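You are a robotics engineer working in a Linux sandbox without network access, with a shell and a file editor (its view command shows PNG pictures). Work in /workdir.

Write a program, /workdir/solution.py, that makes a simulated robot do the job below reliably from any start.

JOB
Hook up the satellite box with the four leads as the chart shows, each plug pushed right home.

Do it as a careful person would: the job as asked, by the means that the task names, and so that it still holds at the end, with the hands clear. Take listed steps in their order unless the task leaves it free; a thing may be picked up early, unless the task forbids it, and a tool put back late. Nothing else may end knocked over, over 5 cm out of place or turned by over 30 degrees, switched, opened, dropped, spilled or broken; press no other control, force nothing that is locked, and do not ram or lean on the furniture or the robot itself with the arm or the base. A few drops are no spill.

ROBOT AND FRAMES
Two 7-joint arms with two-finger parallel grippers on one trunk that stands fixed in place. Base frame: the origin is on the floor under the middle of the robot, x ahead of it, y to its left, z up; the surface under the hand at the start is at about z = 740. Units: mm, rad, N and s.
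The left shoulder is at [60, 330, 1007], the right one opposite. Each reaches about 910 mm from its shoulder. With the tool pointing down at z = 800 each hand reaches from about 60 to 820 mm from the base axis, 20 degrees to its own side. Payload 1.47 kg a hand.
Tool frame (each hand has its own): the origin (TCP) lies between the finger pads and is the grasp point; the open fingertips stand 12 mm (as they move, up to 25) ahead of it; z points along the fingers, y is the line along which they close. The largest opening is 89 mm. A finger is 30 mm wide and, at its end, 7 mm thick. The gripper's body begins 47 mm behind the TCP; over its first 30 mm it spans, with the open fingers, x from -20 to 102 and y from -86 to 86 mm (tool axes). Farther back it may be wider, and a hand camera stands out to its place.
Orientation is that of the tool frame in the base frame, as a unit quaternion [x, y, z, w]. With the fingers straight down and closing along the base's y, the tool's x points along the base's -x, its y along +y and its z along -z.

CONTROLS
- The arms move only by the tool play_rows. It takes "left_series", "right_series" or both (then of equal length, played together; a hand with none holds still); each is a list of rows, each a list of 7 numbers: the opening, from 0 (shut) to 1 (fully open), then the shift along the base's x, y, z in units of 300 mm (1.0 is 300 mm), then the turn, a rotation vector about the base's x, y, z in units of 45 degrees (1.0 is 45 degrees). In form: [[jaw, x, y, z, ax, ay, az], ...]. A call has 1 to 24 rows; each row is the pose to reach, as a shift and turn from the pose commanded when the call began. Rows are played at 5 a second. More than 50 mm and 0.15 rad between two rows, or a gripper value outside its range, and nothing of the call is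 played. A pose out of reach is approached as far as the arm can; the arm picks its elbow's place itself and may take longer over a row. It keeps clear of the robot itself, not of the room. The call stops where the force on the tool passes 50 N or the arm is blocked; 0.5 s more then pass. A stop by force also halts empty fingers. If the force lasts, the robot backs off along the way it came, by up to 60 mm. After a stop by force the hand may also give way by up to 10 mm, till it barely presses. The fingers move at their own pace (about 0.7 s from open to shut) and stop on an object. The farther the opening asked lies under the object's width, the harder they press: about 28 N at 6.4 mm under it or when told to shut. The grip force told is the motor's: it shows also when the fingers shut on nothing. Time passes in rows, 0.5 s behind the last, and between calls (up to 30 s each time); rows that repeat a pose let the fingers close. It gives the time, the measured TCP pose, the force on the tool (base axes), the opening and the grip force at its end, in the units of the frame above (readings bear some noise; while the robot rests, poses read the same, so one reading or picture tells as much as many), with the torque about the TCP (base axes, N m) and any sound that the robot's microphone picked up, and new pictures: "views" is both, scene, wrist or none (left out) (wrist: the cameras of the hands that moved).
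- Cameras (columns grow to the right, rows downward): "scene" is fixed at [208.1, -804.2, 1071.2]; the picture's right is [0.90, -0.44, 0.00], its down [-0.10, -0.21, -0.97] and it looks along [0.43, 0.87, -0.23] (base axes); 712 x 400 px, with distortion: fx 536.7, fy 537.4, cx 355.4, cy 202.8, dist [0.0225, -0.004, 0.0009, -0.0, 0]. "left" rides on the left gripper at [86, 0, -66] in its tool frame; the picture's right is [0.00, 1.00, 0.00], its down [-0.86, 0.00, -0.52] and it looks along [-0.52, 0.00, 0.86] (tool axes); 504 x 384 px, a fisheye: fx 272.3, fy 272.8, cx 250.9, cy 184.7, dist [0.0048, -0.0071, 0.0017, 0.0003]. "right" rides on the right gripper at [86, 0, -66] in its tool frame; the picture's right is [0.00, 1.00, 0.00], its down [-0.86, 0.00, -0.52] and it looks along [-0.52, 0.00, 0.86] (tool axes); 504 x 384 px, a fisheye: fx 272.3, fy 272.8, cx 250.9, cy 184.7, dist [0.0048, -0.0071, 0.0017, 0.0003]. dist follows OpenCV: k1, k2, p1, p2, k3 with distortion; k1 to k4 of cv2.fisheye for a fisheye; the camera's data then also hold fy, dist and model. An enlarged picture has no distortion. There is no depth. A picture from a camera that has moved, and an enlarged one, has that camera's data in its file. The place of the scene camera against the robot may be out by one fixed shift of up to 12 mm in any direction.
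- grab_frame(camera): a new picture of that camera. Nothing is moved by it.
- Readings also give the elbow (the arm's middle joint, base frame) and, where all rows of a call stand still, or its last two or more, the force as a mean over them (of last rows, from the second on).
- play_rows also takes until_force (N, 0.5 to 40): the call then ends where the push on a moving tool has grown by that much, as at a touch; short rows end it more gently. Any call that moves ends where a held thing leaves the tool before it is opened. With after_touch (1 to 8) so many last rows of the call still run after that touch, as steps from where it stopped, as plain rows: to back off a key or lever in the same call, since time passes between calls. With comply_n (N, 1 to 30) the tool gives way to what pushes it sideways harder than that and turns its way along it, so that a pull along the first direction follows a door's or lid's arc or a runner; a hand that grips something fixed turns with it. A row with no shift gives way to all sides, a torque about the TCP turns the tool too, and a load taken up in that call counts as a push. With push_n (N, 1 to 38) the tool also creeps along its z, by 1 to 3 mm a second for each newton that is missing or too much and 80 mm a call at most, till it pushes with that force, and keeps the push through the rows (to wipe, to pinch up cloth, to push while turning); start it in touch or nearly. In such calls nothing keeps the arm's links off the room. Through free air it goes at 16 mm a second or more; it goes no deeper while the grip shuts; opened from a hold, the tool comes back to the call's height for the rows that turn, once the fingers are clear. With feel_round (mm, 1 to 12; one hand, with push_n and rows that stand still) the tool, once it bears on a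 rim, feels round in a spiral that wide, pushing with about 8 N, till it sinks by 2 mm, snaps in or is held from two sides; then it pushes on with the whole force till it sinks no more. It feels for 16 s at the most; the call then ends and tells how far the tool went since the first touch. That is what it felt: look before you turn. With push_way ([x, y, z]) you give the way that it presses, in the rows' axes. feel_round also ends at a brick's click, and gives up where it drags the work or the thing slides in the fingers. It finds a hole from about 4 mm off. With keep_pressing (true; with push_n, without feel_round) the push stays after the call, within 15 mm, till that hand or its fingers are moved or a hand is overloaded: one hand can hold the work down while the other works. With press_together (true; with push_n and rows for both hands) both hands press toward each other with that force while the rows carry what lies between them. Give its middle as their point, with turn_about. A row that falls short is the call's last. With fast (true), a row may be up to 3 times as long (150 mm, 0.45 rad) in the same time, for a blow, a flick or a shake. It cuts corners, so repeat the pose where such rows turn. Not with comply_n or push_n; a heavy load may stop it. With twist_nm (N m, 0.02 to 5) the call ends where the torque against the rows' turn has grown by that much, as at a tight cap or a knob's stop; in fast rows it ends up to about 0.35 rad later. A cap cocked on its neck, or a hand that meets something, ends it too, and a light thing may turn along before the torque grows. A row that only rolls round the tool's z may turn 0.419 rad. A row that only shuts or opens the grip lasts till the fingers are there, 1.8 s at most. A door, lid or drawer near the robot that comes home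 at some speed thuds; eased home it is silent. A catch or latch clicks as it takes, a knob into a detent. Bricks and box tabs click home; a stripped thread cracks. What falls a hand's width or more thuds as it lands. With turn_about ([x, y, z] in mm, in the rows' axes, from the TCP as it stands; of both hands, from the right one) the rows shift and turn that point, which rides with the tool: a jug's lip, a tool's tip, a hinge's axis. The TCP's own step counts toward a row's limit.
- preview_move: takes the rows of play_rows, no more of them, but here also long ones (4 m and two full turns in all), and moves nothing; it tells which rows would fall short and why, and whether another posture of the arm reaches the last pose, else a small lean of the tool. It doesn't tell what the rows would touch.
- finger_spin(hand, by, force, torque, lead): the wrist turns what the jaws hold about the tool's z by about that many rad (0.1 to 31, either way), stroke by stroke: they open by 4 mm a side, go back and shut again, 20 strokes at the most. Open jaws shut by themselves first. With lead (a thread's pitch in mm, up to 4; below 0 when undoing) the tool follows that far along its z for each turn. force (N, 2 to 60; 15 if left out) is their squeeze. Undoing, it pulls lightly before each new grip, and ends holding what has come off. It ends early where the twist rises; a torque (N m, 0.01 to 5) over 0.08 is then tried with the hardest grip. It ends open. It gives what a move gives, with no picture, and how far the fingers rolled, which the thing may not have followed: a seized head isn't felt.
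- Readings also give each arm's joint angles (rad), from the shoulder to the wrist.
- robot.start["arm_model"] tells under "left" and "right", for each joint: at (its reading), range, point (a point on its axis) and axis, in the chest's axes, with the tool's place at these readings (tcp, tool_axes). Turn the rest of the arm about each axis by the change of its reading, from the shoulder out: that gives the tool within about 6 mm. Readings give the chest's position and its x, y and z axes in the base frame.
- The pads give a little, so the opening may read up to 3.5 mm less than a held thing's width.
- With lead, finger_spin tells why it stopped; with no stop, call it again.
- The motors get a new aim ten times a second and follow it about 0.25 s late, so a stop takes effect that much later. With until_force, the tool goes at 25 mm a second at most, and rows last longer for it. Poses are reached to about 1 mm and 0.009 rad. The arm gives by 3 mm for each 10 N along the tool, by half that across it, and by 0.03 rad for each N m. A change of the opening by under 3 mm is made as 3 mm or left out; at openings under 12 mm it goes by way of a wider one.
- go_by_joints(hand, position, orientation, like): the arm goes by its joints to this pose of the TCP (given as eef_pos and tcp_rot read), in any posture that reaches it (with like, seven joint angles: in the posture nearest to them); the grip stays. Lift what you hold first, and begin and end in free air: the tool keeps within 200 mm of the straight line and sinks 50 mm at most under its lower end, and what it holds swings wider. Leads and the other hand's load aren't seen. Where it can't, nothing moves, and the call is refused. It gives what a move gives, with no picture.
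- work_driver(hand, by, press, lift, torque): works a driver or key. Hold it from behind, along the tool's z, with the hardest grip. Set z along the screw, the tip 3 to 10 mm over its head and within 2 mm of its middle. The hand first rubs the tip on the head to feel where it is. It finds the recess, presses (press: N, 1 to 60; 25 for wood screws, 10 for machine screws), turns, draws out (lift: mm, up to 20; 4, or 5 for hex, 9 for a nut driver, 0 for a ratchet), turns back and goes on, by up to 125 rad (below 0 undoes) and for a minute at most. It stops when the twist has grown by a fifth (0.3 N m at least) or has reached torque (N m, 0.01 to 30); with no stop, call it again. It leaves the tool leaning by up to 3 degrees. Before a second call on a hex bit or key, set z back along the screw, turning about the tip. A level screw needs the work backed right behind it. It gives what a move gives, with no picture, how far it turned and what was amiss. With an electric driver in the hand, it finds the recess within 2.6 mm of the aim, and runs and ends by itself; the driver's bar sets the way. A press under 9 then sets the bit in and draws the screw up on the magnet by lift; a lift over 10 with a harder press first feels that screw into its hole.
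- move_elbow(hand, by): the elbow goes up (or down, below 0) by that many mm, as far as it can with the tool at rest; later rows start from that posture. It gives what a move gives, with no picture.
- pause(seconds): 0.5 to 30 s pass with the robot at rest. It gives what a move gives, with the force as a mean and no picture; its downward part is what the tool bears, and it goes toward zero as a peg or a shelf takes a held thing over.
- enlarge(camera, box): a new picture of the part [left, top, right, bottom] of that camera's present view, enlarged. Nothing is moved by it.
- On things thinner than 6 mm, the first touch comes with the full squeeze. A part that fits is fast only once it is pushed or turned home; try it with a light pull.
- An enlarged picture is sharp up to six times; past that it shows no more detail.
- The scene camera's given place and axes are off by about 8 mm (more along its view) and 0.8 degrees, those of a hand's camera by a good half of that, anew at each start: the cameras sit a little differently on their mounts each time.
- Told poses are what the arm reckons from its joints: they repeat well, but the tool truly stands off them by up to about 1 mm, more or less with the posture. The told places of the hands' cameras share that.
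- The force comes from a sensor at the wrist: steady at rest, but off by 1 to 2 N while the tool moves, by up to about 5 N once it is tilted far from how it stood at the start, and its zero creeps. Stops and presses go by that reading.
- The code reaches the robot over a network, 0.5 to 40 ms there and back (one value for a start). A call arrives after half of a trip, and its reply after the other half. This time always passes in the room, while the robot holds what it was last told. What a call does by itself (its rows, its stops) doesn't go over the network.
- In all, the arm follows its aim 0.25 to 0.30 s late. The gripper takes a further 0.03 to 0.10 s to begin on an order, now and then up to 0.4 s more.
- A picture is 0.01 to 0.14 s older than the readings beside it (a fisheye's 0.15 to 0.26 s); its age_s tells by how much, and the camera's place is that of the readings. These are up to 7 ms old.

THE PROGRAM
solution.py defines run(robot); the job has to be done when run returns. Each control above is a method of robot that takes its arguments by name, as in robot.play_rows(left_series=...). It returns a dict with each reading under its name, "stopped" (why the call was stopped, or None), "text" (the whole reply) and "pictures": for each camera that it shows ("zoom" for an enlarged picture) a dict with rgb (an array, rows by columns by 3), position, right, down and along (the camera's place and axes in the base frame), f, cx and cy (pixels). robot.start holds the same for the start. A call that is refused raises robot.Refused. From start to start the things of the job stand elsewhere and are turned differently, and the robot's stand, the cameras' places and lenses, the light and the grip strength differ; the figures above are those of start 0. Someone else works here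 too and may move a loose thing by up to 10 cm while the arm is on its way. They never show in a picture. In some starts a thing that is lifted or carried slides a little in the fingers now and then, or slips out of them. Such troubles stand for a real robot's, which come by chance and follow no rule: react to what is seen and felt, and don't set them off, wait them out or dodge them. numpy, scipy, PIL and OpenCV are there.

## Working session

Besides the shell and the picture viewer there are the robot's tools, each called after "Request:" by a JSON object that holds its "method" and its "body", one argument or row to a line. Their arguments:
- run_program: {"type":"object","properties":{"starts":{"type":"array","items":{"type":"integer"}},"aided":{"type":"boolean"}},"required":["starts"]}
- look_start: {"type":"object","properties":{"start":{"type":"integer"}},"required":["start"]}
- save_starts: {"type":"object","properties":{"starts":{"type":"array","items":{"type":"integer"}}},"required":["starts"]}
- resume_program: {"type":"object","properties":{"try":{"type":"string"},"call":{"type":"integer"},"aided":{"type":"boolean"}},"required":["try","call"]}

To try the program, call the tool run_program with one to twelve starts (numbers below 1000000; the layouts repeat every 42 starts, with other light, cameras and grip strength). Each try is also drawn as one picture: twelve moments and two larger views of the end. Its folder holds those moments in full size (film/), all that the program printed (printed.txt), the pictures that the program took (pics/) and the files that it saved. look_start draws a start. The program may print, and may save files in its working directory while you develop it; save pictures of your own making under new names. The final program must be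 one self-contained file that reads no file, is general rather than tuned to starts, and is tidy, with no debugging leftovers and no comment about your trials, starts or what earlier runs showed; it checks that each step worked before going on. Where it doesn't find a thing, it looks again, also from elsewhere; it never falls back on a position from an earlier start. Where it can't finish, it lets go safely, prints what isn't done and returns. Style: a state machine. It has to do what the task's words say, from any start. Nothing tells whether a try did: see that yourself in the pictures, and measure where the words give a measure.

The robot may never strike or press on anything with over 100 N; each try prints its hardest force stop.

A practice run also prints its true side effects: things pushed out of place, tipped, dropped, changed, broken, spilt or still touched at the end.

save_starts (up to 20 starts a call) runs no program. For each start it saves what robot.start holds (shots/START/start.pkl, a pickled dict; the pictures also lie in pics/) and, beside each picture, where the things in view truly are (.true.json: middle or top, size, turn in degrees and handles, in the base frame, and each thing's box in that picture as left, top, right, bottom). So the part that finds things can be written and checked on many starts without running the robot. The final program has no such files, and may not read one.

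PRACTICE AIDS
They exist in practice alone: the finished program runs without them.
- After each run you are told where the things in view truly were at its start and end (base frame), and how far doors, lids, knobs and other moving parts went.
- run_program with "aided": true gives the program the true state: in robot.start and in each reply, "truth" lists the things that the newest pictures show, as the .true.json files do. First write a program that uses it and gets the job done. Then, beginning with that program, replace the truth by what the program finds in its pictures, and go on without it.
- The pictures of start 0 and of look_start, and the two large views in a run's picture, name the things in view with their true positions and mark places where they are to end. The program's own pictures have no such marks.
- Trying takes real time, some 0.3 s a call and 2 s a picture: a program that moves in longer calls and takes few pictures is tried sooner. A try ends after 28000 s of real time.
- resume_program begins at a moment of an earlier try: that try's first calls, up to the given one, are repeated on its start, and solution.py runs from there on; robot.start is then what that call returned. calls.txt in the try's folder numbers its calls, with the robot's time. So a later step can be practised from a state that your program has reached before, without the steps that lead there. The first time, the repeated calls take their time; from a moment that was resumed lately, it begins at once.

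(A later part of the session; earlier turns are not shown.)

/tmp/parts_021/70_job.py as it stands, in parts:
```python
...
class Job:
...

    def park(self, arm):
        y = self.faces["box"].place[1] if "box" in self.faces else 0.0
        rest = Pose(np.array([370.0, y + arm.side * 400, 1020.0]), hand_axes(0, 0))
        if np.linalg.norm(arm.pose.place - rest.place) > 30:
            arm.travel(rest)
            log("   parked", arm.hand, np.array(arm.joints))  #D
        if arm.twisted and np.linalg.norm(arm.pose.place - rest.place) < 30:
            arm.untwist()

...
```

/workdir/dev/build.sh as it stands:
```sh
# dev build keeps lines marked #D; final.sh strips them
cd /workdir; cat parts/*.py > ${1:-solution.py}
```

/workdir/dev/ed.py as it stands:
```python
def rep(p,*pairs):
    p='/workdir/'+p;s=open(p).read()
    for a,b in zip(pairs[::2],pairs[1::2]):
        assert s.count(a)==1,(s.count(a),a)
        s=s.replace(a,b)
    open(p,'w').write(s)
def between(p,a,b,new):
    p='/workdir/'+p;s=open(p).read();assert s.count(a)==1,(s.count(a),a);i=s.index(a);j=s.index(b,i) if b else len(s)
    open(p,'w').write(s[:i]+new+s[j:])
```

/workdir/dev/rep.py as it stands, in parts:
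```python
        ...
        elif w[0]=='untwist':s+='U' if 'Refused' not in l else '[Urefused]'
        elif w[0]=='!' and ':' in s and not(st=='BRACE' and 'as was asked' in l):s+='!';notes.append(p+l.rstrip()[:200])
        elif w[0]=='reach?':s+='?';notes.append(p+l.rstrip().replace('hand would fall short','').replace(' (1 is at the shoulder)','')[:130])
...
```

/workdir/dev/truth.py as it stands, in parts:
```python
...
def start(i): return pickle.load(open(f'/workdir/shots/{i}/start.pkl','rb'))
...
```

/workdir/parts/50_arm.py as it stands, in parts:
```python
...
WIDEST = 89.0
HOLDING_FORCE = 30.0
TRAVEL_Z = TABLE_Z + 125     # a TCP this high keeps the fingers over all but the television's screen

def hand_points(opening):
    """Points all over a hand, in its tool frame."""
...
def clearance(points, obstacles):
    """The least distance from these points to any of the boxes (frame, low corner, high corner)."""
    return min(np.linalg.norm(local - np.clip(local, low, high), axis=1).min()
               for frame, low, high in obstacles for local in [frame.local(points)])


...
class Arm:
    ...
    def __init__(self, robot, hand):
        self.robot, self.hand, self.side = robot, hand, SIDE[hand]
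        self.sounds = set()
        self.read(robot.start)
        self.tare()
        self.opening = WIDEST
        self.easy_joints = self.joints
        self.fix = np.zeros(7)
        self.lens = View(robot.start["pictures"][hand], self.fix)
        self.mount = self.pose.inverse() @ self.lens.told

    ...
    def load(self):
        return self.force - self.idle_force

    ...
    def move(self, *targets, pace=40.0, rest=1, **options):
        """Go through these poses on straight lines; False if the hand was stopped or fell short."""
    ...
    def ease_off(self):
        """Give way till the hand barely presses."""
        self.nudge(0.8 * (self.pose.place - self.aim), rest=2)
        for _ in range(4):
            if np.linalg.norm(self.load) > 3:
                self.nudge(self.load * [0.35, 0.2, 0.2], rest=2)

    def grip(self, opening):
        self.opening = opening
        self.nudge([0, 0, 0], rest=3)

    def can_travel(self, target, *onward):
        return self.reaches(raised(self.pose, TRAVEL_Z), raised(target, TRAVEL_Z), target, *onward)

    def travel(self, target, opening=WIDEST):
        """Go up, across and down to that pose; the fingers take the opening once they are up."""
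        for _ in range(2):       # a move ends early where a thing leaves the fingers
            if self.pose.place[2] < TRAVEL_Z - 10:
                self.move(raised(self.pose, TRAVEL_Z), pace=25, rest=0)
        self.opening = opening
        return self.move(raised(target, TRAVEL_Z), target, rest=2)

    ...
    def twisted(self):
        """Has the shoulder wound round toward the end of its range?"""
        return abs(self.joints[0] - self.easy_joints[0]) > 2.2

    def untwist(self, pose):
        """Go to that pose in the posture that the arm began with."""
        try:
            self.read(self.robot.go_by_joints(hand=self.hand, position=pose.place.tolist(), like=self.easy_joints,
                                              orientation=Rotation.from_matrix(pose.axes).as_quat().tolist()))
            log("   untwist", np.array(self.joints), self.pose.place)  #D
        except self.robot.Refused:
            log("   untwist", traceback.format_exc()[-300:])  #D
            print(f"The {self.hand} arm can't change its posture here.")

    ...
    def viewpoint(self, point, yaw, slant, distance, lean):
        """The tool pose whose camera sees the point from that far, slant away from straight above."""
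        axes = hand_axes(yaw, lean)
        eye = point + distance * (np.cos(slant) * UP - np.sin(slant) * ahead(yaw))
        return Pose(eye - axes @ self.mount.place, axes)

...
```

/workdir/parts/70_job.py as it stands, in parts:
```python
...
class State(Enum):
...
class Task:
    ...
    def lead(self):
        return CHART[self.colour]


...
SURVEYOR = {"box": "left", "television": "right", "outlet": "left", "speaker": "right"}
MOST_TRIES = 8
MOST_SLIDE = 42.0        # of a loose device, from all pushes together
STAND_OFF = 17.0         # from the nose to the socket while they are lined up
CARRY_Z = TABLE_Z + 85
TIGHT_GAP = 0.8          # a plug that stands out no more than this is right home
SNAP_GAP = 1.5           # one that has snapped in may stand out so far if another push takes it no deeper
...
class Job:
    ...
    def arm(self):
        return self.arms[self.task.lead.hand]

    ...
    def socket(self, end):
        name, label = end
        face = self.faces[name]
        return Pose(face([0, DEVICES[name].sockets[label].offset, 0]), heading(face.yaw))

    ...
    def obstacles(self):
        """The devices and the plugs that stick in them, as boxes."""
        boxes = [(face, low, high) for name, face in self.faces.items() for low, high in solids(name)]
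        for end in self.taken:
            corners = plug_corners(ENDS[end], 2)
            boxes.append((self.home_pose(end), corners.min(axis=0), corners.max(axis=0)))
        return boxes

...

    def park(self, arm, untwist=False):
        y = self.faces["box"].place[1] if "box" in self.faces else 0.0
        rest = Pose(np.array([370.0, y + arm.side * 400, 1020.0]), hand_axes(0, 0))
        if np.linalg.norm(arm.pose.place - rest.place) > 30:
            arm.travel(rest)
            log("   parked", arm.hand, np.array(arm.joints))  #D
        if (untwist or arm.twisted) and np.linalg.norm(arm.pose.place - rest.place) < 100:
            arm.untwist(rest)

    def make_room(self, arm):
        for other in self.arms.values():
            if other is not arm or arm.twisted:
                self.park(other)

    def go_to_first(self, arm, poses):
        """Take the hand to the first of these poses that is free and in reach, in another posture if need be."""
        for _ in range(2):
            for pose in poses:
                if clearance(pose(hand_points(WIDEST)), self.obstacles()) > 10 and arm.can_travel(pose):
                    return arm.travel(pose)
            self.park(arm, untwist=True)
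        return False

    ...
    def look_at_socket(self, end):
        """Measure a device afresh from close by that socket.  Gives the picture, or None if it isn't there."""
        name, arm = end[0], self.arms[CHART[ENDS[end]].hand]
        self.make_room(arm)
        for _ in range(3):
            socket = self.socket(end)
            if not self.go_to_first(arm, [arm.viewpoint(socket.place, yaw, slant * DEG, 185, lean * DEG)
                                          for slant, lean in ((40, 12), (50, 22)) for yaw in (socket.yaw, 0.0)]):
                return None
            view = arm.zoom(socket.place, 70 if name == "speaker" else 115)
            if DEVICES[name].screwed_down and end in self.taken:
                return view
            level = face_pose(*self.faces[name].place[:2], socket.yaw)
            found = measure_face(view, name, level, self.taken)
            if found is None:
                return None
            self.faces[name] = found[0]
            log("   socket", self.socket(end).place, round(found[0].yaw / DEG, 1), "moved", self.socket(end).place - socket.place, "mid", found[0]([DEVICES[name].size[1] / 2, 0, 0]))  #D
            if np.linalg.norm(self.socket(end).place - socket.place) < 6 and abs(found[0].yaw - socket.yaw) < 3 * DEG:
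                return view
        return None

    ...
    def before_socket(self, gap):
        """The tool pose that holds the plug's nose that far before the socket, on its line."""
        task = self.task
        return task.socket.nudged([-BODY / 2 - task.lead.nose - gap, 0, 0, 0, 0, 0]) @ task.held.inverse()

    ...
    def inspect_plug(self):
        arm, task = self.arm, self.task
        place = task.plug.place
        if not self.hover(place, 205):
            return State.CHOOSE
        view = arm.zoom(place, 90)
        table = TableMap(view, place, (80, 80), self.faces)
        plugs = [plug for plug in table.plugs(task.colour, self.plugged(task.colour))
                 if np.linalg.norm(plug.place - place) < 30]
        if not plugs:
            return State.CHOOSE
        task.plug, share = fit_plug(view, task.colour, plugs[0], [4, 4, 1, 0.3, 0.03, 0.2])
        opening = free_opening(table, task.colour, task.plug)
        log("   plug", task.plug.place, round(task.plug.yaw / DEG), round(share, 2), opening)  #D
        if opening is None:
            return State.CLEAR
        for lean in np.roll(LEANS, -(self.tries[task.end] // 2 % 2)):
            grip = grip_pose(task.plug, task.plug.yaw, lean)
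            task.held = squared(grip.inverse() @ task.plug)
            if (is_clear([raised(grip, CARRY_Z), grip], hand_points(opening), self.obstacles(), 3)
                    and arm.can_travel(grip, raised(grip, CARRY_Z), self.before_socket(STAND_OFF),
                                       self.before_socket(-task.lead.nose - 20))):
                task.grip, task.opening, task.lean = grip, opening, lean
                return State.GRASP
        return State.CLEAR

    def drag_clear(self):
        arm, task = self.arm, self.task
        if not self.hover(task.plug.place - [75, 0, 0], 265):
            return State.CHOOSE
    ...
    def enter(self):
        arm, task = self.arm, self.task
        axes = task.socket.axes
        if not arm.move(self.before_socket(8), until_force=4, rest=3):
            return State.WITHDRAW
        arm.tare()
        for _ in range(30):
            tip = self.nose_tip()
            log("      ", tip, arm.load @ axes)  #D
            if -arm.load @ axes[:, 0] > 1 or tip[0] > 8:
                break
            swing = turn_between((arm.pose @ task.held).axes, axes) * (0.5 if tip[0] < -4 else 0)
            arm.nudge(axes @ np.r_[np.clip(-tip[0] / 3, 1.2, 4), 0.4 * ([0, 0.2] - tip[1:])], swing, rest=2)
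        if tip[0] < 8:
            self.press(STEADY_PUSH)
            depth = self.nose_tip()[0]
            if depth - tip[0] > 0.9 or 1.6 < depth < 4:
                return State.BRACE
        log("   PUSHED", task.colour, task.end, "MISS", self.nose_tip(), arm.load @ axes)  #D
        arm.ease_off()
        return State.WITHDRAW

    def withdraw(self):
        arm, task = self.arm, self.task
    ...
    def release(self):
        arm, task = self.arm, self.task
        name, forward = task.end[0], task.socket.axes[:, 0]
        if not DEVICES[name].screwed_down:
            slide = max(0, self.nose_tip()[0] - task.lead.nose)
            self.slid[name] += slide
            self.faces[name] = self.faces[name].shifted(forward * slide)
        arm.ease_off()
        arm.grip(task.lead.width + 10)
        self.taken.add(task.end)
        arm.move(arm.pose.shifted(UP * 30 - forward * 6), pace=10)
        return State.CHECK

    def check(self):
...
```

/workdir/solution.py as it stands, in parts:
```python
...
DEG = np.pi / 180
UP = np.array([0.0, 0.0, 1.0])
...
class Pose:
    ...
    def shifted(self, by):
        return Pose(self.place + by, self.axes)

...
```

Request:
{"method": "run_program", "body": {
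  "starts": [9,29,16,27,37,40,41,4]
}}

```text
start 9: the program ran to its end; ended at 827 s after 647 calls; force stops 0; side effects: none; picture: runs/023_start9/film.png
truly, at the start (base frame, mm): red lead middle [289.0, 273.0, 743.0]; red plug middle [407.0, 425.0, 746.0], turned -89.0 degrees; red plug middle [413.0, 137.0, 746.0], turned -85.0 degrees; white lead middle [297.0, 191.0, 743.0]; white plug middle [394.0, 257.0, 747.0], turned -98.0 degrees; white plug middle [365.0, 102.0, 747.0], turned -96.0 degrees; yellow lead middle [382.0, -217.0, 743.0]; yellow plug middle [430.0, -112.0, 746.0], turned -69.0 degrees; yellow plug middle [489.0, -261.0, 746.0], turned -69.0 degrees; green lead middle [270.0, -67.0, 738.0]; green plug middle [456.0, 63.0, 746.0], turned -113.0 degrees; green plug middle [322.0, -260.0, 746.0], turned -113.0 degrees; portable television middle [634.0, -163.0, 835.0], turned -95.0 degrees; satellite box middle [598.0, 107.0, 772.0], turned -90.0 degrees; speaker middle [652.0, -340.0, 780.0], turned -100.0 degrees; hook-up chart middle [811.0, 165.0, 909.0], turned -91.0 degrees
truly, at the end (base frame, mm): red lead middle [396.0, 278.0, 752.0]; red plug middle [520.0, 417.0, 776.0], turned -90.0 degrees; red plug middle [513.0, 134.0, 776.0], turned -90.0 degrees; white lead middle [432.0, 298.0, 760.0]; white plug middle [520.0, 363.0, 776.0], turned -90.0 degrees; white plug middle [514.0, 230.0, 776.0], turned -90.0 degrees; yellow lead middle [441.0, -70.0, 761.0]; yellow plug middle [512.0, -12.0, 776.0], turned -91.0 degrees; yellow plug middle [541.0, -123.0, 776.0], turned -95.0 degrees; green lead middle [420.0, -155.0, 753.0]; green plug middle [515.0, 38.0, 776.0], turned -90.0 degrees; green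 plug middle [572.0, -326.0, 776.0], turned -100.0 degrees; speaker middle [654.0, -340.0, 780.0], turned -100.0 degrees; portable television middle [635.0, -163.0, 835.0], turned -96.0 degrees

start 29: the program ran to its end; ended at 881 s after 707 calls; force stops 0; side effects: none; picture: runs/023_start29/film.png
truly, at the start (base frame, mm): red lead middle [299.0, 168.0, 743.0]; red plug middle [422.0, 313.0, 746.0], turned -91.0 degrees; red plug middle [413.0, 27.0, 747.0], turned -81.0 degrees; white lead middle [380.0, 209.0, 743.0]; white plug middle [486.0, 253.0, 747.0], turned -112.0 degrees; white plug middle [427.0, 104.0, 747.0], turned -112.0 degrees; yellow lead middle [381.0, -224.0, 743.0]; yellow plug middle [474.0, -156.0, 746.0], turned -98.0 degrees; yellow plug middle [452.0, -315.0, 746.0], turned -98.0 degrees; green lead middle [261.0, -140.0, 740.0]; green plug middle [446.0, -21.0, 746.0], turned -111.0 degrees; green plug middle [314.0, -346.0, 746.0], turned -112.0 degrees; portable television middle [614.0, -249.0, 835.0], turned -90.0 degrees; satellite box middle [633.0, 11.0, 772.0], turned -87.0 degrees; hook-up chart middle [821.0, 38.0, 909.0], turned -90.0 degrees; speaker middle [640.0, -450.0, 780.0], turned -104.0 degrees
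truly, at the end (base frame, mm): red lead middle [418.0, 166.0, 752.0]; red plug middle [520.0, 317.0, 776.0], turned -90.0 degrees; red plug middle [547.0, 33.0, 776.0], turned -87.0 degrees; white lead middle [447.0, 191.0, 761.0]; white plug middle [519.0, 263.0, 776.0], turned -90.0 degrees; white plug middle [542.0, 129.0, 776.0], turned -87.0 degrees; yellow lead middle [452.0, -160.0, 761.0]; yellow plug middle [554.0, -112.0, 776.0], turned -88.0 degrees; yellow plug middle [521.0, -217.0, 776.0], turned -90.0 degrees; green lead middle [442.0, -218.0, 751.0]; green plug middle [554.0, -62.0, 776.0], turned -87.0 degrees; green plug middle [562.0, -431.0, 776.0], turned -104.0 degrees; speaker middle [643.0, -451.0, 780.0], turned -104.0 degrees; portable television middle [618.0, -249.0, 835.0], turned -91.0 degrees

start 16: the program ran to its end; ended at 780 s after 616 calls; force stops 0; side effects: none; picture: runs/023_start16/film.png
truly, at the start (base frame, mm): red lead middle [449.0, 150.0, 743.0]; red plug middle [559.0, 311.0, 746.0], turned -82.0 degrees; red plug middle [600.0, 23.0, 746.0], turned -82.0 degrees; white lead middle [436.0, 94.0, 743.0]; white plug middle [524.0, 169.0, 747.0], turned -94.0 degrees; white plug middle [514.0, 9.0, 747.0], turned -94.0 degrees; yellow lead middle [510.0, -172.0, 743.0]; yellow plug middle [613.0, -121.0, 746.0], turned -108.0 degrees; yellow plug middle [564.0, -273.0, 746.0], turned -108.0 degrees; green lead middle [483.0, -217.0, 742.0]; green plug middle [585.0, -27.0, 746.0], turned -82.0 degrees; green plug middle [631.0, -374.0, 746.0], turned -82.0 degrees; portable television middle [782.0, -258.0, 835.0], turned -90.0 degrees
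truly, at the end (base frame, mm): red lead middle [535.0, 169.0, 753.0]; red plug middle [670.0, 317.0, 776.0], turned -90.0 degrees; red plug middle [658.0, 28.0, 776.0], turned -84.0 degrees; white lead middle [575.0, 193.0, 762.0]; white plug middle [669.0, 263.0, 776.0], turned -90.0 degrees; white plug middle [647.0, 123.0, 776.0], turned -83.0 degrees; yellow lead middle [594.0, -177.0, 761.0]; yellow plug middle [673.0, -117.0, 776.0], turned -85.0 degrees; yellow plug middle [688.0, -226.0, 776.0], turned -90.0 degrees; green lead middle [589.0, -236.0, 752.0]; green plug middle [670.0, -67.0, 776.0], turned -84.0 degrees; green plug middle [763.0, -422.0, 776.0], turned -118.0 degrees

start 27: the program ran to its end; ended at 787 s after 629 calls; force stops 0; side effects: none; picture: runs/023_start27/film.png
truly, at the start (base frame, mm): red lead middle [373.0, 285.0, 726.0]; red plug middle [526.0, 389.0, 746.0], turned -106.0 degrees; red plug middle [444.0, 110.0, 747.0], turned -106.0 degrees; white lead middle [500.0, 259.0, 743.0]; white plug middle [596.0, 323.0, 747.0], turned -100.0 degrees; white plug middle [568.0, 165.0, 747.0], turned -100.0 degrees; yellow lead middle [436.0, -63.0, 744.0]; yellow plug middle [521.0, 28.0, 747.0], turned -79.0 degrees; yellow plug middle [516.0, -136.0, 747.0], turned -83.0 degrees; green lead middle [495.0, -55.0, 742.0]; green plug middle [615.0, 125.0, 746.0], turned -88.0 degrees; green plug middle [627.0, -225.0, 746.0], turned -88.0 degrees
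truly, at the end (base frame, mm): red lead middle [550.0, 320.0, 752.0]; red plug middle [670.0, 467.0, 776.0], turned -90.0 degrees; red plug middle [669.0, 191.0, 776.0], turned -81.0 degrees; white lead middle [578.0, 346.0, 762.0]; white plug middle [669.0, 413.0, 776.0], turned -90.0 degrees; white plug middle [653.0, 285.0, 776.0], turned -81.0 degrees; yellow lead middle [589.0, -5.0, 761.0]; yellow plug middle [691.0, 47.0, 776.0], turned -82.0 degrees; yellow plug middle [657.0, -62.0, 776.0], turned -91.0 degrees; green lead middle [611.0, -72.0, 751.0]; green plug middle [686.0, 96.0, 776.0], turned -81.0 degrees; green plug middle [794.0, -248.0, 776.0], turned -116.0 degrees
Not done: the green lead is not in the speaker's INPUT socket.

start 37: the program ran to its end; ended at 833 s after 656 calls; force stops 0; side effects: none; picture: runs/023_start37/film.png
truly, at the start (base frame, mm): red lead middle [337.0, 177.0, 743.0]; red plug middle [460.0, 322.0, 746.0], turned -91.0 degrees; red plug middle [457.0, 32.0, 746.0], turned -92.0 degrees; white lead middle [366.0, 78.0, 743.0]; white plug middle [482.0, 93.0, 747.0], turned -126.0 degrees; white plug middle [384.0, -34.0, 747.0], turned -124.0 degrees; yellow lead middle [416.0, -115.0, 743.0]; yellow plug middle [518.0, -61.0, 746.0], turned -106.0 degrees; yellow plug middle [473.0, -214.0, 746.0], turned -106.0 degrees; green lead middle [400.0, -312.0, 743.0]; green plug middle [503.0, -123.0, 746.0], turned -82.0 degrees; green plug middle [550.0, -465.0, 746.0], turned -80.0 degrees; satellite box middle [670.0, -30.0, 772.0], turned -83.0 degrees; portable television middle [670.0, -295.0, 835.0], turned -93.0 degrees
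truly, at the end (base frame, mm): red lead middle [456.0, 120.0, 752.0]; red plug middle [570.0, 267.0, 776.0], turned -90.0 degrees; red plug middle [581.0, -18.0, 776.0], turned -82.0 degrees; white lead middle [485.0, 141.0, 762.0]; white plug middle [569.0, 213.0, 776.0], turned -90.0 degrees; white plug middle [567.0, 77.0, 776.0], turned -82.0 degrees; yellow lead middle [504.0, -203.0, 759.0]; yellow plug middle [601.0, -162.0, 776.0], turned -83.0 degrees; yellow plug middle [577.0, -259.0, 776.0], turned -94.0 degrees; green lead middle [478.0, -291.0, 751.0]; green plug middle [597.0, -112.0, 776.0], turned -82.0 degrees; green plug middle [619.0, -471.0, 776.0], turned -100.0 degrees; speaker middle [702.0, -486.0, 780.0], turned -100.0 degrees; portable television middle [672.0, -295.0, 835.0], turned -94.0 degrees

start 40: the program ran to its end; ended at 682 s after 560 calls; force stops 0; side effects: none; picture: runs/023_start40/film.png
truly, at the start (base frame, mm): red lead middle [369.0, 296.0, 742.0]; red plug middle [493.0, 441.0, 746.0], turned -91.0 degrees; red plug middle [490.0, 151.0, 746.0], turned -89.0 degrees; white lead middle [361.0, 228.0, 744.0]; white plug middle [471.0, 263.0, 747.0], turned -115.0 degrees; white plug middle [400.0, 120.0, 747.0], turned -116.0 degrees; yellow lead middle [385.0, -94.0, 743.0]; yellow plug middle [443.0, 6.0, 746.0], turned -75.0 degrees; yellow plug middle [486.0, -148.0, 746.0], turned -74.0 degrees; green lead middle [382.0, -82.0, 742.0]; green plug middle [493.0, 111.0, 746.0], turned -85.0 degrees; green plug middle [525.0, -238.0, 746.0], turned -85.0 degrees; portable television middle [666.0, -150.0, 835.0], turned -90.0 degrees; satellite box middle [626.0, 111.0, 772.0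], turned -92.0 degrees; speaker middle [695.0, -335.0, 780.0], turned -102.0 degrees
truly, at the end (base frame, mm): red lead middle [451.0, 315.0, 752.0]; red plug middle [570.0, 417.0, 776.0], turned -90.0 degrees; red plug middle [540.0, 140.0, 776.0], turned -91.0 degrees; white lead middle [471.0, 306.0, 759.0]; white plug middle [569.0, 363.0, 776.0], turned -90.0 degrees; white plug middle [543.0, 236.0, 776.0], turned -92.0 degrees; yellow lead middle [469.0, -67.0, 761.0]; yellow plug middle [534.0, -6.0, 776.0], turned -93.0 degrees; yellow plug middle [573.0, -118.0, 776.0], turned -90.0 degrees; green lead middle [452.0, -138.0, 751.0]; green plug middle [538.0, 44.0, 776.0], turned -92.0 degrees; green plug middle [617.0, -318.0, 776.0], turned -102.0 degrees; speaker middle [698.0, -336.0, 780.0], turned -102.0 degrees; portable television middle [669.0, -149.0, 835.0], turned -91.0 degrees

start 41: the program ran to its end; ended at 745 s after 576 calls; force stops 0; side effects: none; picture: runs/023_start41/film.png
truly, at the start (base frame, mm): red lead middle [394.0, 195.0, 734.0]; red plug middle [509.0, 344.0, 746.0], turned -88.0 degrees; red plug middle [518.0, 54.0, 746.0], turned -88.0 degrees; white lead middle [494.0, 278.0, 743.0]; white plug middle [613.0, 297.0, 747.0], turned -128.0 degrees; white plug middle [515.0, 171.0, 747.0], turned -128.0 degrees; yellow lead middle [519.0, -92.0, 743.0]; yellow plug middle [619.0, -34.0, 746.0], turned -104.0 degrees; yellow plug middle [580.0, -189.0, 746.0], turned -104.0 degrees; green lead middle [413.0, -171.0, 739.0]; green plug middle [549.0, -3.0, 746.0], turned -93.0 degrees; green plug middle [531.0, -352.0, 746.0], turned -93.0 degrees
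truly, at the end (base frame, mm): red lead middle [549.0, 228.0, 752.0]; red plug middle [670.0, 367.0, 776.0], turned -90.0 degrees; red plug middle [670.0, 82.0, 776.0], turned -92.0 degrees; white lead middle [587.0, 237.0, 762.0]; white plug middle [669.0, 313.0, 776.0], turned -90.0 degrees; white plug middle [673.0, 178.0, 776.0], turned -92.0 degrees; yellow lead middle [594.0, -121.0, 761.0]; yellow plug middle [665.0, -64.0, 776.0], turned -92.0 degrees; yellow plug middle [694.0, -174.0, 776.0], turned -94.0 degrees; green lead middle [575.0, -200.0, 751.0]; green plug middle [669.0, -14.0, 776.0], turned -92.0 degrees; green plug middle [725.0, -383.0, 776.0], turned -91.0 degrees

start 4: the program ran to its end; ended at 703 s after 568 calls; force stops 0; side effects: none; picture: runs/023_start4/film.png
truly, at the start (base frame, mm): red lead middle [397.0, 203.0, 736.0]; red plug middle [488.0, 368.0, 746.0], turned -79.0 degrees; red plug middle [542.0, 83.0, 746.0], turned -79.0 degrees; white lead middle [472.0, 292.0, 743.0]; white plug middle [585.0, 315.0, 747.0], turned -122.0 degrees; white plug middle [500.0, 180.0, 747.0], turned -122.0 degrees; yellow lead middle [518.0, -60.0, 743.0]; yellow plug middle [617.0, 0.0, 746.0], turned -103.0 degrees; yellow plug middle [582.0, -156.0, 746.0], turned -103.0 degrees; green lead middle [427.0, -221.0, 743.0]; green plug middle [540.0, -37.0, 746.0], turned -85.0 degrees; green plug middle [566.0, -386.0, 746.0], turned -86.0 degrees; portable television middle [766.0, -200.0, 835.0], turned -90.0 degrees
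truly, at the end (base frame, mm): red lead middle [548.0, 224.0, 752.0]; red plug middle [670.0, 367.0, 776.0], turned -90.0 degrees; red plug middle [667.0, 80.0, 776.0], turned -91.0 degrees; white lead middle [585.0, 246.0, 761.0]; white plug middle [669.0, 313.0, 776.0], turned -90.0 degrees; white plug middle [669.0, 176.0, 776.0], turned -91.0 degrees; yellow lead middle [581.0, -118.0, 761.0]; yellow plug middle [663.0, -66.0, 776.0], turned -92.0 degrees; yellow plug middle [671.0, -169.0, 776.0], turned -90.0 degrees; green lead middle [562.0, -210.0, 751.0]; green plug middle [667.0, -16.0, 776.0], turned -92.0 degrees; green plug middle [697.0, -386.0, 776.0], turned -81.0 degrees
```

```bash
cd /workdir && sed -i "s/elif w\[0\]=='!' and ':' in s and not(st=='BRACE' and 'as was asked' in l)/elif w[0]=='!' and ':' in s and not(st=='CHECK' and 'held thing left' in l)/" dev/rep.py && python3 dev/rep.py 023 ; grep -h "   hold" runs/023_*/log.txt | awk '{print $NF}' | sort -n | head -3; grep -h "  ! " runs/023_*/log.txt | grep -v "held thing" | cut -c1-250; awk '/^PUSH.*speaker/{p=1} p' runs/023_start27/log.txt | cut -c1-170 | head -75
```

```text
023_start4 t700 Wo:.* Wb:igca~e?Hp* Yt:.>* Rb:igcae?Hp* Ro:.* Gs:.>>*U Yb:i??gcae?Hp* Gb:igcae?Hp* V F  slid b5 s18 t2 
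023_start9 t825 Yt:.>* Yb:H*! Wo:i?gcaep* Wb:igc![DOWN]!??U Gb:H*! Gs:.>*U Ro:.* Wb:[search]H* Rb:i[CLEAR]??! Rb:i[CLEAR] Rb:H* V F  slid b6 s2 t1 
023_start16 t772 Yb:igcae?Hp* Yt:.>* Wo:.* Wb:i???[CLEAR]??? Rb:igcae?Hp* Gb:igcae?Hp* Gs:.>* Ro:U.* Wb:igcae?Hp* V FU  slid b5 s3 t3 
023_start27 t787 Yb:H* Wb:igcae??!Hp* Yt:.>* Gb:i??gcaeHp* Rb:igcae??Hp* Gs:.>>*UU[search][search]UU Wo:[search]i???[CLEAR]? Wo:.* Ro:.* VUU[search][search]UU F  slid b5 s0 t1 Not done: the green lead is not in the speaker's INPUT socket.
023_start29 t878 Yb:H* Wb:H* Wo:.* Yt:U.>* Gb:H* Rb:i[CLEAR] Ro:.* Gs:i??gcaep*U Rb:i[CLEAR] Rb:i[CLEAR] Rb:i Rb:[search]i[CLEAR] Rb:[search]H* V F  slid b6 s4 t4 
023_start37 t830 Yb:H* Yt:.>* Wo:.* Ro:.* Gs:U.>*[gap0.7 0.91] Wb:i?gcaeHp* Rb:i[CLEAR]! Rb:i[CLEAR] Rb:H* Gb:Ui[CLEAR] Gb:H* V[gap1.0 0.91] F  slid b4 s2 t2 
023_start40 t678 Yb:H* Yt:.>* Wo:U.* Gb:H* Gs:.>* Ro:.* Rb:H* Wb:i[CLEAR] Wb:H* V F  slid b3 s2 t3 
023_start41 t736 Yb:igcae?Hp* Wb:igcae?Hp* Yt:.>>* Ro:.* Wo:.* Rb:igcae?Hp* Gb:igcae?Hp* Gs:.>>* VU FU  slid b6 s14 t13 
26.4]
29.7]
29.9]
   ! right None None [675.3  86.7 870.6] [-0.6  0.1 -0.2] ['right hand out of reach, approached as far as the arm can: row 4 (row 4: the arm is stretched; short by 3.0 mm and 0.035 rad)']
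   ! right None None [749.7 140.2 825.8] [-0.2 -0.2  0.0] ['right hand out of reach, approached as far as the arm can: row 1 (row 1: the arm is stretched; short by 4.0 mm and 0.0 rad)']
   ! left stopped in row 2 (left hand): the force on the tool changed by as much as was asked; the c None [444.4  58.2 769.2] [-0.1  0.3  1.0] []
   ! left None None [381.6 218.6 908.2] [-0.8 -0.3  0.0] ["left hand out of reach, approached as far as the arm can: row 2 (row 2: the arm would meet the robot's body; short by 27.0 mm and 0.035 rad)"]
   ! left None None [469.9 157.2 867.6] [-0.5 -0.5  0.4] ['left hand out of reach, approached as far as the arm can: row 5 (row 5: joint 7 at its end (1 is at the shoulder); short by 12.0 mm and 0.157 rad)']
   ! right None None [494.3 -13.2 815.6] [ 0.0 -0.3 -0.4] ['right hand out of reach, approached as far as the arm can: row 3 (row 3: the arm would meet the other arm; short by 8.0 mm and 0.0 rad)']
   ! left None None [437.0 209.1 824.5] [-0.6 -1.4 -0.1] ['left hand out of reach, approached as far as the arm can: row 9 (row 9: joint 3, 7 at its end (1 is at the shoulder); short by 4.0 mm and 0.07 rad)']
   ! left None None [381.5 299.4 976.7] [ 0.1 -0.7  0.0] ['left hand out of reach, approached as far as the arm can: row 11 (row 11: joint 3, 7 at its end (1 is at the shoulder); short by 9.0 mm and 0.07 rad)']
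   ! right None None [494.5  35.5 821.6] [ 0.0 -0.4  0.1] ['right hand out of reach, approached as far as the arm can: row 4 (row 4: the arm would meet the other arm; short by 8.0 mm and 0.0 rad)']
   ! left stopped in row 2 (left hand): the force on the tool changed by as much as was asked; the c None [395.5 206.1 769.1] [ 0.4 -0.7  0.7] []
PUSH ('green', ('speaker', 'INPUT')) @454 p71 t578
       [ 8.6  0.4 -0.0] [-10.7  -1.5   0.9]
    shove 9
       [15.0  1.9 -0.1] [-14.4  -1.0   2.2]
    shove 13
       [31.7  0.7 -0.8] [-9.6  1.3 -0.7]
   PUSHED green ('speaker', 'INPUT') True [31.7  0.7 -0.8] [-8.0  5.4 -0.7]
RELEASE ('green', ('speaker', 'INPUT')) @456 p71 t581
CHECK ('green', ('speaker', 'INPUT')) @461 p71 t588
   parked right [ 0.1 -0.5  0.1  2.4  0.1  1.3 -2.9]
   untwist [ 0.8 -0.6 -0.4  2.4 -0.2  1.3 -2.6] [ 370.6 -232.1 1020.4]
   untwist [ 0.8 -0.6 -0.4  2.4 -0.2  1.3 -2.6] [ 370.3 -232.0 1020.5]
   search speaker 0.73 [ 810.3 -253.4  774.0]
   search speaker 0.82 [ 811.3 -255.3  773.3]
   parked right [ 0.8 -0.6 -0.4  2.4 -0.2  1.3 -2.6]
   untwist [ 0.8 -0.6 -0.4  2.4 -0.2  1.3 -2.6] [ 370.1 -231.9 1020.4]
   untwist [ 0.8 -0.6 -0.4  2.4 -0.2  1.3 -2.6] [ 370.1 -231.8 1020.4]
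CHOOSE ('green', ('speaker', 'INPUT')) @472 p73 t603
    [('r', 'o', 526.0, 389.0, -15, 11.5), ('w', 'o', 598.0, 333.0, -40, 6.5)]
MEASURE ('white', ('outlet', 'DISH')) @475 p74 t606
   face outlet 0.38 1.0
   search outlet 0.96 [686.1 441.2 772.5]
   face outlet 0.78 1.0
   socket [684.3 413.8 775.2] 0.2 moved [-2.1 -0.5  2.7] mid [714.2 440.9 775.2]
INSPECT ('white', ('outlet', 'DISH')) @483 p77 t615
   plug [596.3 334.1 746.2] -41 0.86 29
   reach? [677.1 413.8 799.4] left hand would fall short: row 2, 3, 4 (row 2: joint 7 at its end (1 is at the shoulder); short by 6.0 mm and 0.087 rad; another posture of
   reach? [680.7 413.8 798.0] left hand would fall short: row 2, 3, 4 (row 2: joint 7 at its end (1 is at the shoulder); short by 4.0 mm and 0.052 rad; another posture of
   reach? [683.9 413.8 796.3] left hand would fall short: row 3, 4 (row 3: joint 7 at its end (1 is at the shoulder); short by 91.0 mm and 0.035 rad; another posture of t
CLEAR ('white', ('outlet', 'DISH')) @489 p78 t617
   reach? [596.3 334.1 767.0] left hand would fall short: row 3 (row 3: joint 7 at its end (1 is at the shoulder); short by 94.0 mm and 0.035 rad; another posture of the 
   drag [ 0.0  0.0 19.5] 15 [0.0 0.0 0.0] 41
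   pinch 14.8 [-0.3 -0.2  0.5]
CHOOSE ('white', ('outlet', 'DISH')) @503 p79 t636
    [('r', 'o', 525.0, 389.0, -15, 11.5), ('w', 'o', 597.0, 344.0, -30, 10.5)]
MEASURE ('white', ('outlet', 'DISH')) @508 p80 t644
   face outlet 0.77 1.0
   socket [684.3 413.6 775.2] 0.2 moved [ 0.0 -0.2 -0.0] mid [714.2 440.7 775.1]
INSPECT ('white', ('outlet', 'DISH')) @511 p81 t647
   plug [596.4 344.8 746.5] -32 0.85 29
GRASP ('white', ('outlet', 'DISH')) @515 p82 t648
   again [596.1 344.6 746.1] 0.2 0 1.0
   grip 15.2 [-0.5  0.9 -0.6] [0.1 0.3 0.4]
CARRY ('white', ('outlet', 'DISH')) @520 p83 t656
   held 0.99 [ 0.0 -0.1  0.5] [ 0.0 -0.3  0.1]
ALIGN ('white', ('outlet', 'DISH')) @523 p84 t665
   held 0.96 [ 0.0 -0.1 -0.3] [-0.0  0.4  0.0]
   hole 0.6 1.0 [ 0.0  0.1 -0.1] -4.2
ENTER ('white', ('outlet', 'DISH')) @524 p85 t665
       [-8.4 -0.5  0.4] [0.0 0.0 0.0]
       [-5.2 -0.7  0.4] [ 0.2 -0.0 -0.1]
       [-3.3  0.6 -0.1] [ 0.1 -0.0  0.0]
       [-2.8 -0.3  0.0] [ 0.1 -0.0 -0.0]
       [-1.1 -0.1  0.1] [ 0.2 -0.1 -0.1]
       [ 0.2 -0.2  0.0] [ 0.2 -0.1  0.0]
       [0.9 0.4 0.0] [-0.4 -0.3  0.3]
       [ 1.8  0.2 -0.3] [-1.9 -0.0  0.3]
       [ 1.8  0.2 -0.3] [-1.9 -0.0  0.3]
       [2.9 0.3 0.1] [-3.5  0.4  0.3]
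       [ 3.7 -0.0 -0.1] [-4.0  0.6 -0.2]
       [ 3.7 -0.1 -0.1] [-6.3  0.2  0.1]
       [ 4.6 -0.2 -0.2] [-8.9  0.1  0.9]
       [ 5.3  0.0 -0.2] [-11.6  -0.0   2.0]
BRACE ('white', ('outlet', 'DISH')) @537 p85 t681
PUSH ('white', ('outlet', 'DISH')) @537 p85 t681
       [ 5.3  0.0 -0.2] [-11.6  -0.0   2.0]
       [ 7.5  0.1 -0.4] [-11.8   0.2   2.1]
       [ 9.0 -0.0 -0.3] [-11.6  -0.1   0.9]
       [ 9.7 -0.1 -0.4] [-15.8   0.0   2.1]
       [ 9.7 -0.1 -0.4] [-21.6   0.4   3.8]
       [ 9.6 -0.1 -0.4] [-24.9   0.7   3.6]
       [ 9.7 -0.1 -0.6] [-30.3   0.5   5.3]
   PUSHED white ('outlet', 'DISH') True [ 9.7 -0.1 -0.6] [-30.3   0.4   5.2]
RELEASE ('white', ('outlet', 'DISH')) @543 p85 t688
CHECK ('white', ('outlet', 'DISH')) @547 p85 t693
```

```bash
cd /workdir && for s in 9 16 29 37 40; do echo == $s; grep -B1 -A12 "^CLEAR" runs/023_start$s/log.txt | grep "^CLEAR\|  plug \|drag\|pinch\|reach" | cut -c1-150; done; grep -B12 "^PUT_DOWN" runs/023_start9/log.txt | cut -c1-150;  grep "parked\|untwist" runs/023_start9/log.txt | head -12
```

```text
== 9
   plug [501.8 249.2 747.3] 17 0.88 None
CLEAR ('red', ('box', 'POWER')) @517 p83 t669
   reach? [345.6 119.7 765.8] left hand would fall short: row 4 (row 4: the arm would meet the robot's body; short by 33.0 mm and 0.0 rad; another pos
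   reach? [345.6 119.7 765.8] left hand would fall short: row 4 (row 4: the arm would meet the robot's body; short by 33.0 mm and 0.0 rad; another pos
   drag [-114.1  -10.4   19.3] 4.0 [-60.6  35.0   0.0] 0
   pinch 0.0 [-0.2 -0.2  3.5]
   plug [493.9 264.2 746.3] 24 0.93 27
CLEAR ('red', ('box', 'POWER')) @541 p87 t691
   drag [-45.0  -1.0  19.3] 4.0 [-26.8  57.2   0.0] -24
   pinch 2.8 [ 0.1 -0.2 -0.2]
   plug [465.4 310.0 746.0] 14 0.94 27
== 16
   reach? [658.5 124.4 796.1] left hand would fall short: row 2, 3, 4, 5 (row 2: joint 7 at its end (1 is at the shoulder); short by 9.0 mm and 0.227 
CLEAR ('white', ('box', 'DISH IN')) @234 p44 t290
   reach? [502.3  23.0 767.0] left hand would fall short: row 2, 3 (row 2: joint 7 at its end (1 is at the shoulder); short by 8.0 mm and 0.192 rad; a
   reach? [552.3 109.6 767.0] left hand would fall short: row 4 (row 4: joint 7 at its end (1 is at the shoulder); short by 41.0 mm and 1.972 rad; ano
   reach? [502.3 123.0 767.0] left hand would fall short: row 4 (row 4: joint 7 at its end (1 is at the shoulder); short by 39.0 mm and 1.92 rad; anot
   drag [ 0.0  0.0 19.5] 15 [50.0 86.6  0.0] 45
   pinch 14.9 [ 0.4 -0.1  0.0]
== 29
   plug [517.4 -54.5 745.8] -6 0.98 None
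CLEAR ('red', ('box', 'POWER')) @382 p60 t481
   drag [-136.8   11.6   19.3] 4.0 [-35.0  60.6   0.0] 0
   pinch 3.2 [ 0.3 -0.0  0.8]
   plug [423.5 311.7 745.7] 8 0.94 27
   plug [467.4 -29.8 746.2] 16 0.94 None
CLEAR ('red', ('box', 'POWER')) @528 p81 t665
   drag [18.0  0.0 20.5] 13 [-21.8  34.1   0.0] -16
   pinch 12.8 [-0.2 -0.7  0.1]
   plug [465.3 -34.9 746.0] -4 0.93 None
CLEAR ('red', ('box', 'POWER')) @556 p87 t695
   drag [-87.7 -13.7  19.3] 4.0 [-39.0  22.5   0.0] 0
   pinch 3.6 [-0.5 -0.6  0.1]
   plug [416.8 -69.0 745.9] -42 0.88 None
CLEAR ('red', ('box', 'POWER')) @598 p98 t743
   drag [-43.1  -8.3  19.3] 4.0 [-5.6 38.9  0.0] 42
   pinch 3.2 [-0.4 -0.0 -0.4]
   plug [419.8   4.3 745.9] -2 0.93 27
== 37
   plug [541.8  96.4 746.4] 18 0.93 23
CLEAR ('red', ('box', 'POWER')) @424 p72 t538
   drag [-104.5   -6.5   19.3] 4.0 [-50.0 -86.6   0.0] 0
   pinch 0.0 [-0.0  0.0  3.7]
   plug [538.1 103.2 746.1] 19 0.94 27
CLEAR ('red', ('box', 'POWER')) @450 p77 t565
   drag [-45.0  -1.0  19.3] 4.0 [-15.3  36.2   0.0] -19
   pinch 2.7 [ 0.0  0.3 -0.5]
   plug [520.9 128.4 745.9] 9 0.94 27
   plug [ 524.4 -152.4  745.5] 7 0.8 None
CLEAR ('green', ('box', 'AUDIO')) @547 p89 t693
   drag [-74.6   5.2  19.8] 4.0 [-34.9  69.7   0.0] -7
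   pinch 3.2 [-0.5 -0.5  0.0]
   plug [472.4 -76.0 745.3] 13 0.94 26
== 40
   plug [428.8 130.0 747.8] -75 0.77 None
CLEAR ('white', ('box', 'DISH IN')) @453 p71 t551
   drag [ 8.0 -0.0 19.5] 15 [55.9 94.3  0.0] 75
   pinch 15.2 [0.3 0.3 0.7]
   plug [479.8 215.3 746.8] -13 0.92 29
MEASURE ('white', ('box', 'DISH IN')) @223 p43 t278
   parked right [-1.9  0.9  2.4  2.4 -0.6  1.5 -2.4]
   face box 0.87 1.0
   socket [522.6 228.4 775.6] 0.1 moved [ 0.1 -0.4 -1.8] mid [597.7 106.5 775.5]
INSPECT ('white', ('box', 'DISH IN')) @227 p44 t282
   plug [364.7 121.4 747.2] -78 0.93 29
GRASP ('white', ('box', 'DISH IN')) @231 p45 t284
   again [365.0 121.4 746.2] 2.9 3 0.91
   grip 15.2 [ 0.8 -0.1  0.4] [0.1 0.0 0.2]
CARRY ('white', ('box', 'DISH IN')) @236 p46 t294
   held 0.93 [-0.0 -0.5  0.9] [0.0 2.5 0.1]
   ! left None None [437.0 209.1 824.5] [-0.6 -1.4 -0.1] ['left hand out of reach, approached as far as the arm can: row 9 (row 9: joint 3, 7 at its e
PUT_DOWN ('white', ('box', 'DISH IN')) @239 p47 t303
   parked right [ 0.2 -0.6 -0.1  2.4 -0.1  1.3 -3.0]
   parked left [-2.0 -1.0  1.0  2.2  0.8  1.7  1.9]
   parked left [-2.0 -1.1  1.0  2.2  0.8  1.7  1.9]
   parked left [-2.0 -1.1  1.0  2.2  0.8  1.7  1.9]
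   parked left [-1.5 -0.6  0.8  2.3  0.4  1.4  2.2]
   parked right [-1.9  0.9  2.4  2.4 -0.6  1.5 -2.4]
   parked right [-1.9  0.9  2.4  2.4 -0.6  1.5 -2.4]
   parked left [-2.8  0.5  2.5  2.3 -0.3  1.3  2.9]
   untwist [-1.3 -0.6  0.7  2.3  0.3  1.3  2.3] [ 370.0  506.5 1020.4]
   parked left [-1.3 -0.5  0.7  2.3  0.3  1.3  2.3]
   parked left [-1.4 -0.6  0.7  2.3  0.3  1.3  2.3]
   parked left [-1.3 -0.6  0.7  2.3  0.3  1.3  2.3]
```

```bash
cd /workdir && for d in box television speaker outlet; do echo $d $(for f in runs/023_*/log.txt; do awk '/^VERIFY/{exit} /SEAT/' $f; done | grep "'$d'" | sed 's/.*) //' | awk '{print $1}' | sort -n | tr '\n' ' '); done; cd dev; cat > /tmp/e5.py <<'E'
from ed import *
A='parts/50_arm.py';J='parts/70_job.py'
rep(A,'''TRAVEL_Z = ''','''ELBOW_OUT = (1.0, -0.6, -0.6, 2.3, -0.3, 1.3, -2.6)      # two postures; each turns the hand farther one way
ELBOW_IN = (-1.3, -0.6, 0.7, 2.3, 0.3, 1.3, 2.3)
TRAVEL_Z = ''','self.easy_joints = self.joints','self.posture = ELBOW_OUT',
'''        """Has the shoulder wound round toward the end of its range?"""
        return abs(self.joints[0] - self.easy_joints[0]) > 2.2
''','''        """Has a joint wound round far from the arm's chosen posture?"""
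        return abs(np.subtract(self.joints, self.posture)).max() > 2.2
''','''        """Go to that pose in the posture that the arm began with."""
''','''        """Go to that pose in the chosen posture."""
''','like=self.easy_joints','like=list(self.posture)')
rep(J,'def park(self, arm, untwist=False):','def park(self, arm):','if (untwist or arm.twisted) and','if arm.twisted and',
'''    def make_room(self''','''    def change_posture(self, arm):
        if not arm.twisted:
            arm.posture = ELBOW_IN if arm.posture == ELBOW_OUT else ELBOW_OUT
        self.park(arm)

    def make_room(self''','''        for _ in range(2):
            for pose in poses:
                if clearance(pose(hand_points(WIDEST)), self.obstacles()) > 10 and arm.can_travel(pose):
                    return arm.travel(pose)
            self.park(arm, untwist=True)
''','''        poses = [pose for pose in poses if clearance(pose(hand_points(WIDEST)), self.obstacles()) > 10]
        for _ in range(3 if poses else 0):
            if any(arm.can_travel(pose) and arm.travel(pose) for pose in poses):
                return True
            self.change_posture(arm)
''','''        self.park(arm, untwist=True)
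        return State.CHOOSE''','''        self.change_posture(arm)
        return State.CHOOSE''',
'''            if not self.go_to_first(arm, [arm.viewpoint(socket.place, yaw, slant * DEG, 185, lean * DEG)
                                          for slant, lean in ((40, 12), (50, 22)) for yaw in (socket.yaw, 0.0)]):
''','''            if not self.go_to_first(arm, [arm.viewpoint(socket.place, yaw, (lean + 28) * DEG, distance, lean * DEG)
                                          for lean, distance in ((12, 185), (22, 185), (22, 215), (22, 250))
                                          for yaw in (socket.yaw, 0.0)]):
''','MOST_TRIES = 8','MOST_TRIES = 12','TIGHT_GAP = 0.8','TIGHT_GAP = 0.6',
'''        arm.ease_off()
        arm.grip(task.lead.width + 10)
''','''        arm.ease_off()
        self.park(self.helper)
        arm.grip(task.lead.width + 10)
''','''        arm.move(arm.pose.shifted(UP * 30 - forward * 6), pace=10)
''','''        arm.move(arm.pose.shifted(UP * 30 - forward * 6), pace=10)
        arm.posture = ELBOW_OUT
''','''                return State.GRASP
        return State.CLEAR
''','''                return State.GRASP
        if arm.can_travel(self.before_socket(STAND_OFF), self.before_socket(-task.lead.nose - 20)):
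            return State.CLEAR
        self.change_posture(arm)
        return State.CHOOSE
''')
E
PYTHONPATH=. python3 /tmp/e5.py; sh build.sh; python3 -m py_compile ../solution.py; python3 - <<'E'
import pickle,numpy as np,glob,json
from collections import Counter
c=Counter()
for s in list(range(46))+[84,85]:
    d=pickle.load(open(f'/workdir/shots/{s}/start.pkl','rb'))
    c[tuple((int(np.sign(d[h+'_joint angles'][6])),round(d[h+'_joint angles'][0])) for h in('left','right'))]+=1
print(c)
E
```

```text
box -0.1 -0.0 -0.0 0.0 0.0 0.0 0.0 0.0 0.0 0.1 0.1 0.1 0.1 0.1 0.1 0.1 0.1 0.1 0.2 0.2 0.2 0.2 0.2 0.2 0.2 0.2 0.2 0.2 0.3 0.3 0.3 0.6
television 0.0 0.0 0.1 0.1 0.1 0.2 0.2 0.5
speaker 0.1 0.1 0.2 0.2 0.4 0.5 0.7
outlet -0.6 -0.5 -0.5 -0.4 -0.4 -0.4 -0.3 -0.3 -0.3 -0.3 -0.3 -0.3 -0.2 -0.0 0.1 0.3
Counter({((-1, 1), (-1, 1)): 38, ((1, -1), (-1, 0)): 3, ((-1, 1), (-1, 0)): 3, ((1, -1), (-1, 1)): 2, ((-1, 1), (-1, 2)): 1, ((-1, 2), (-1, 1)): 1})
```

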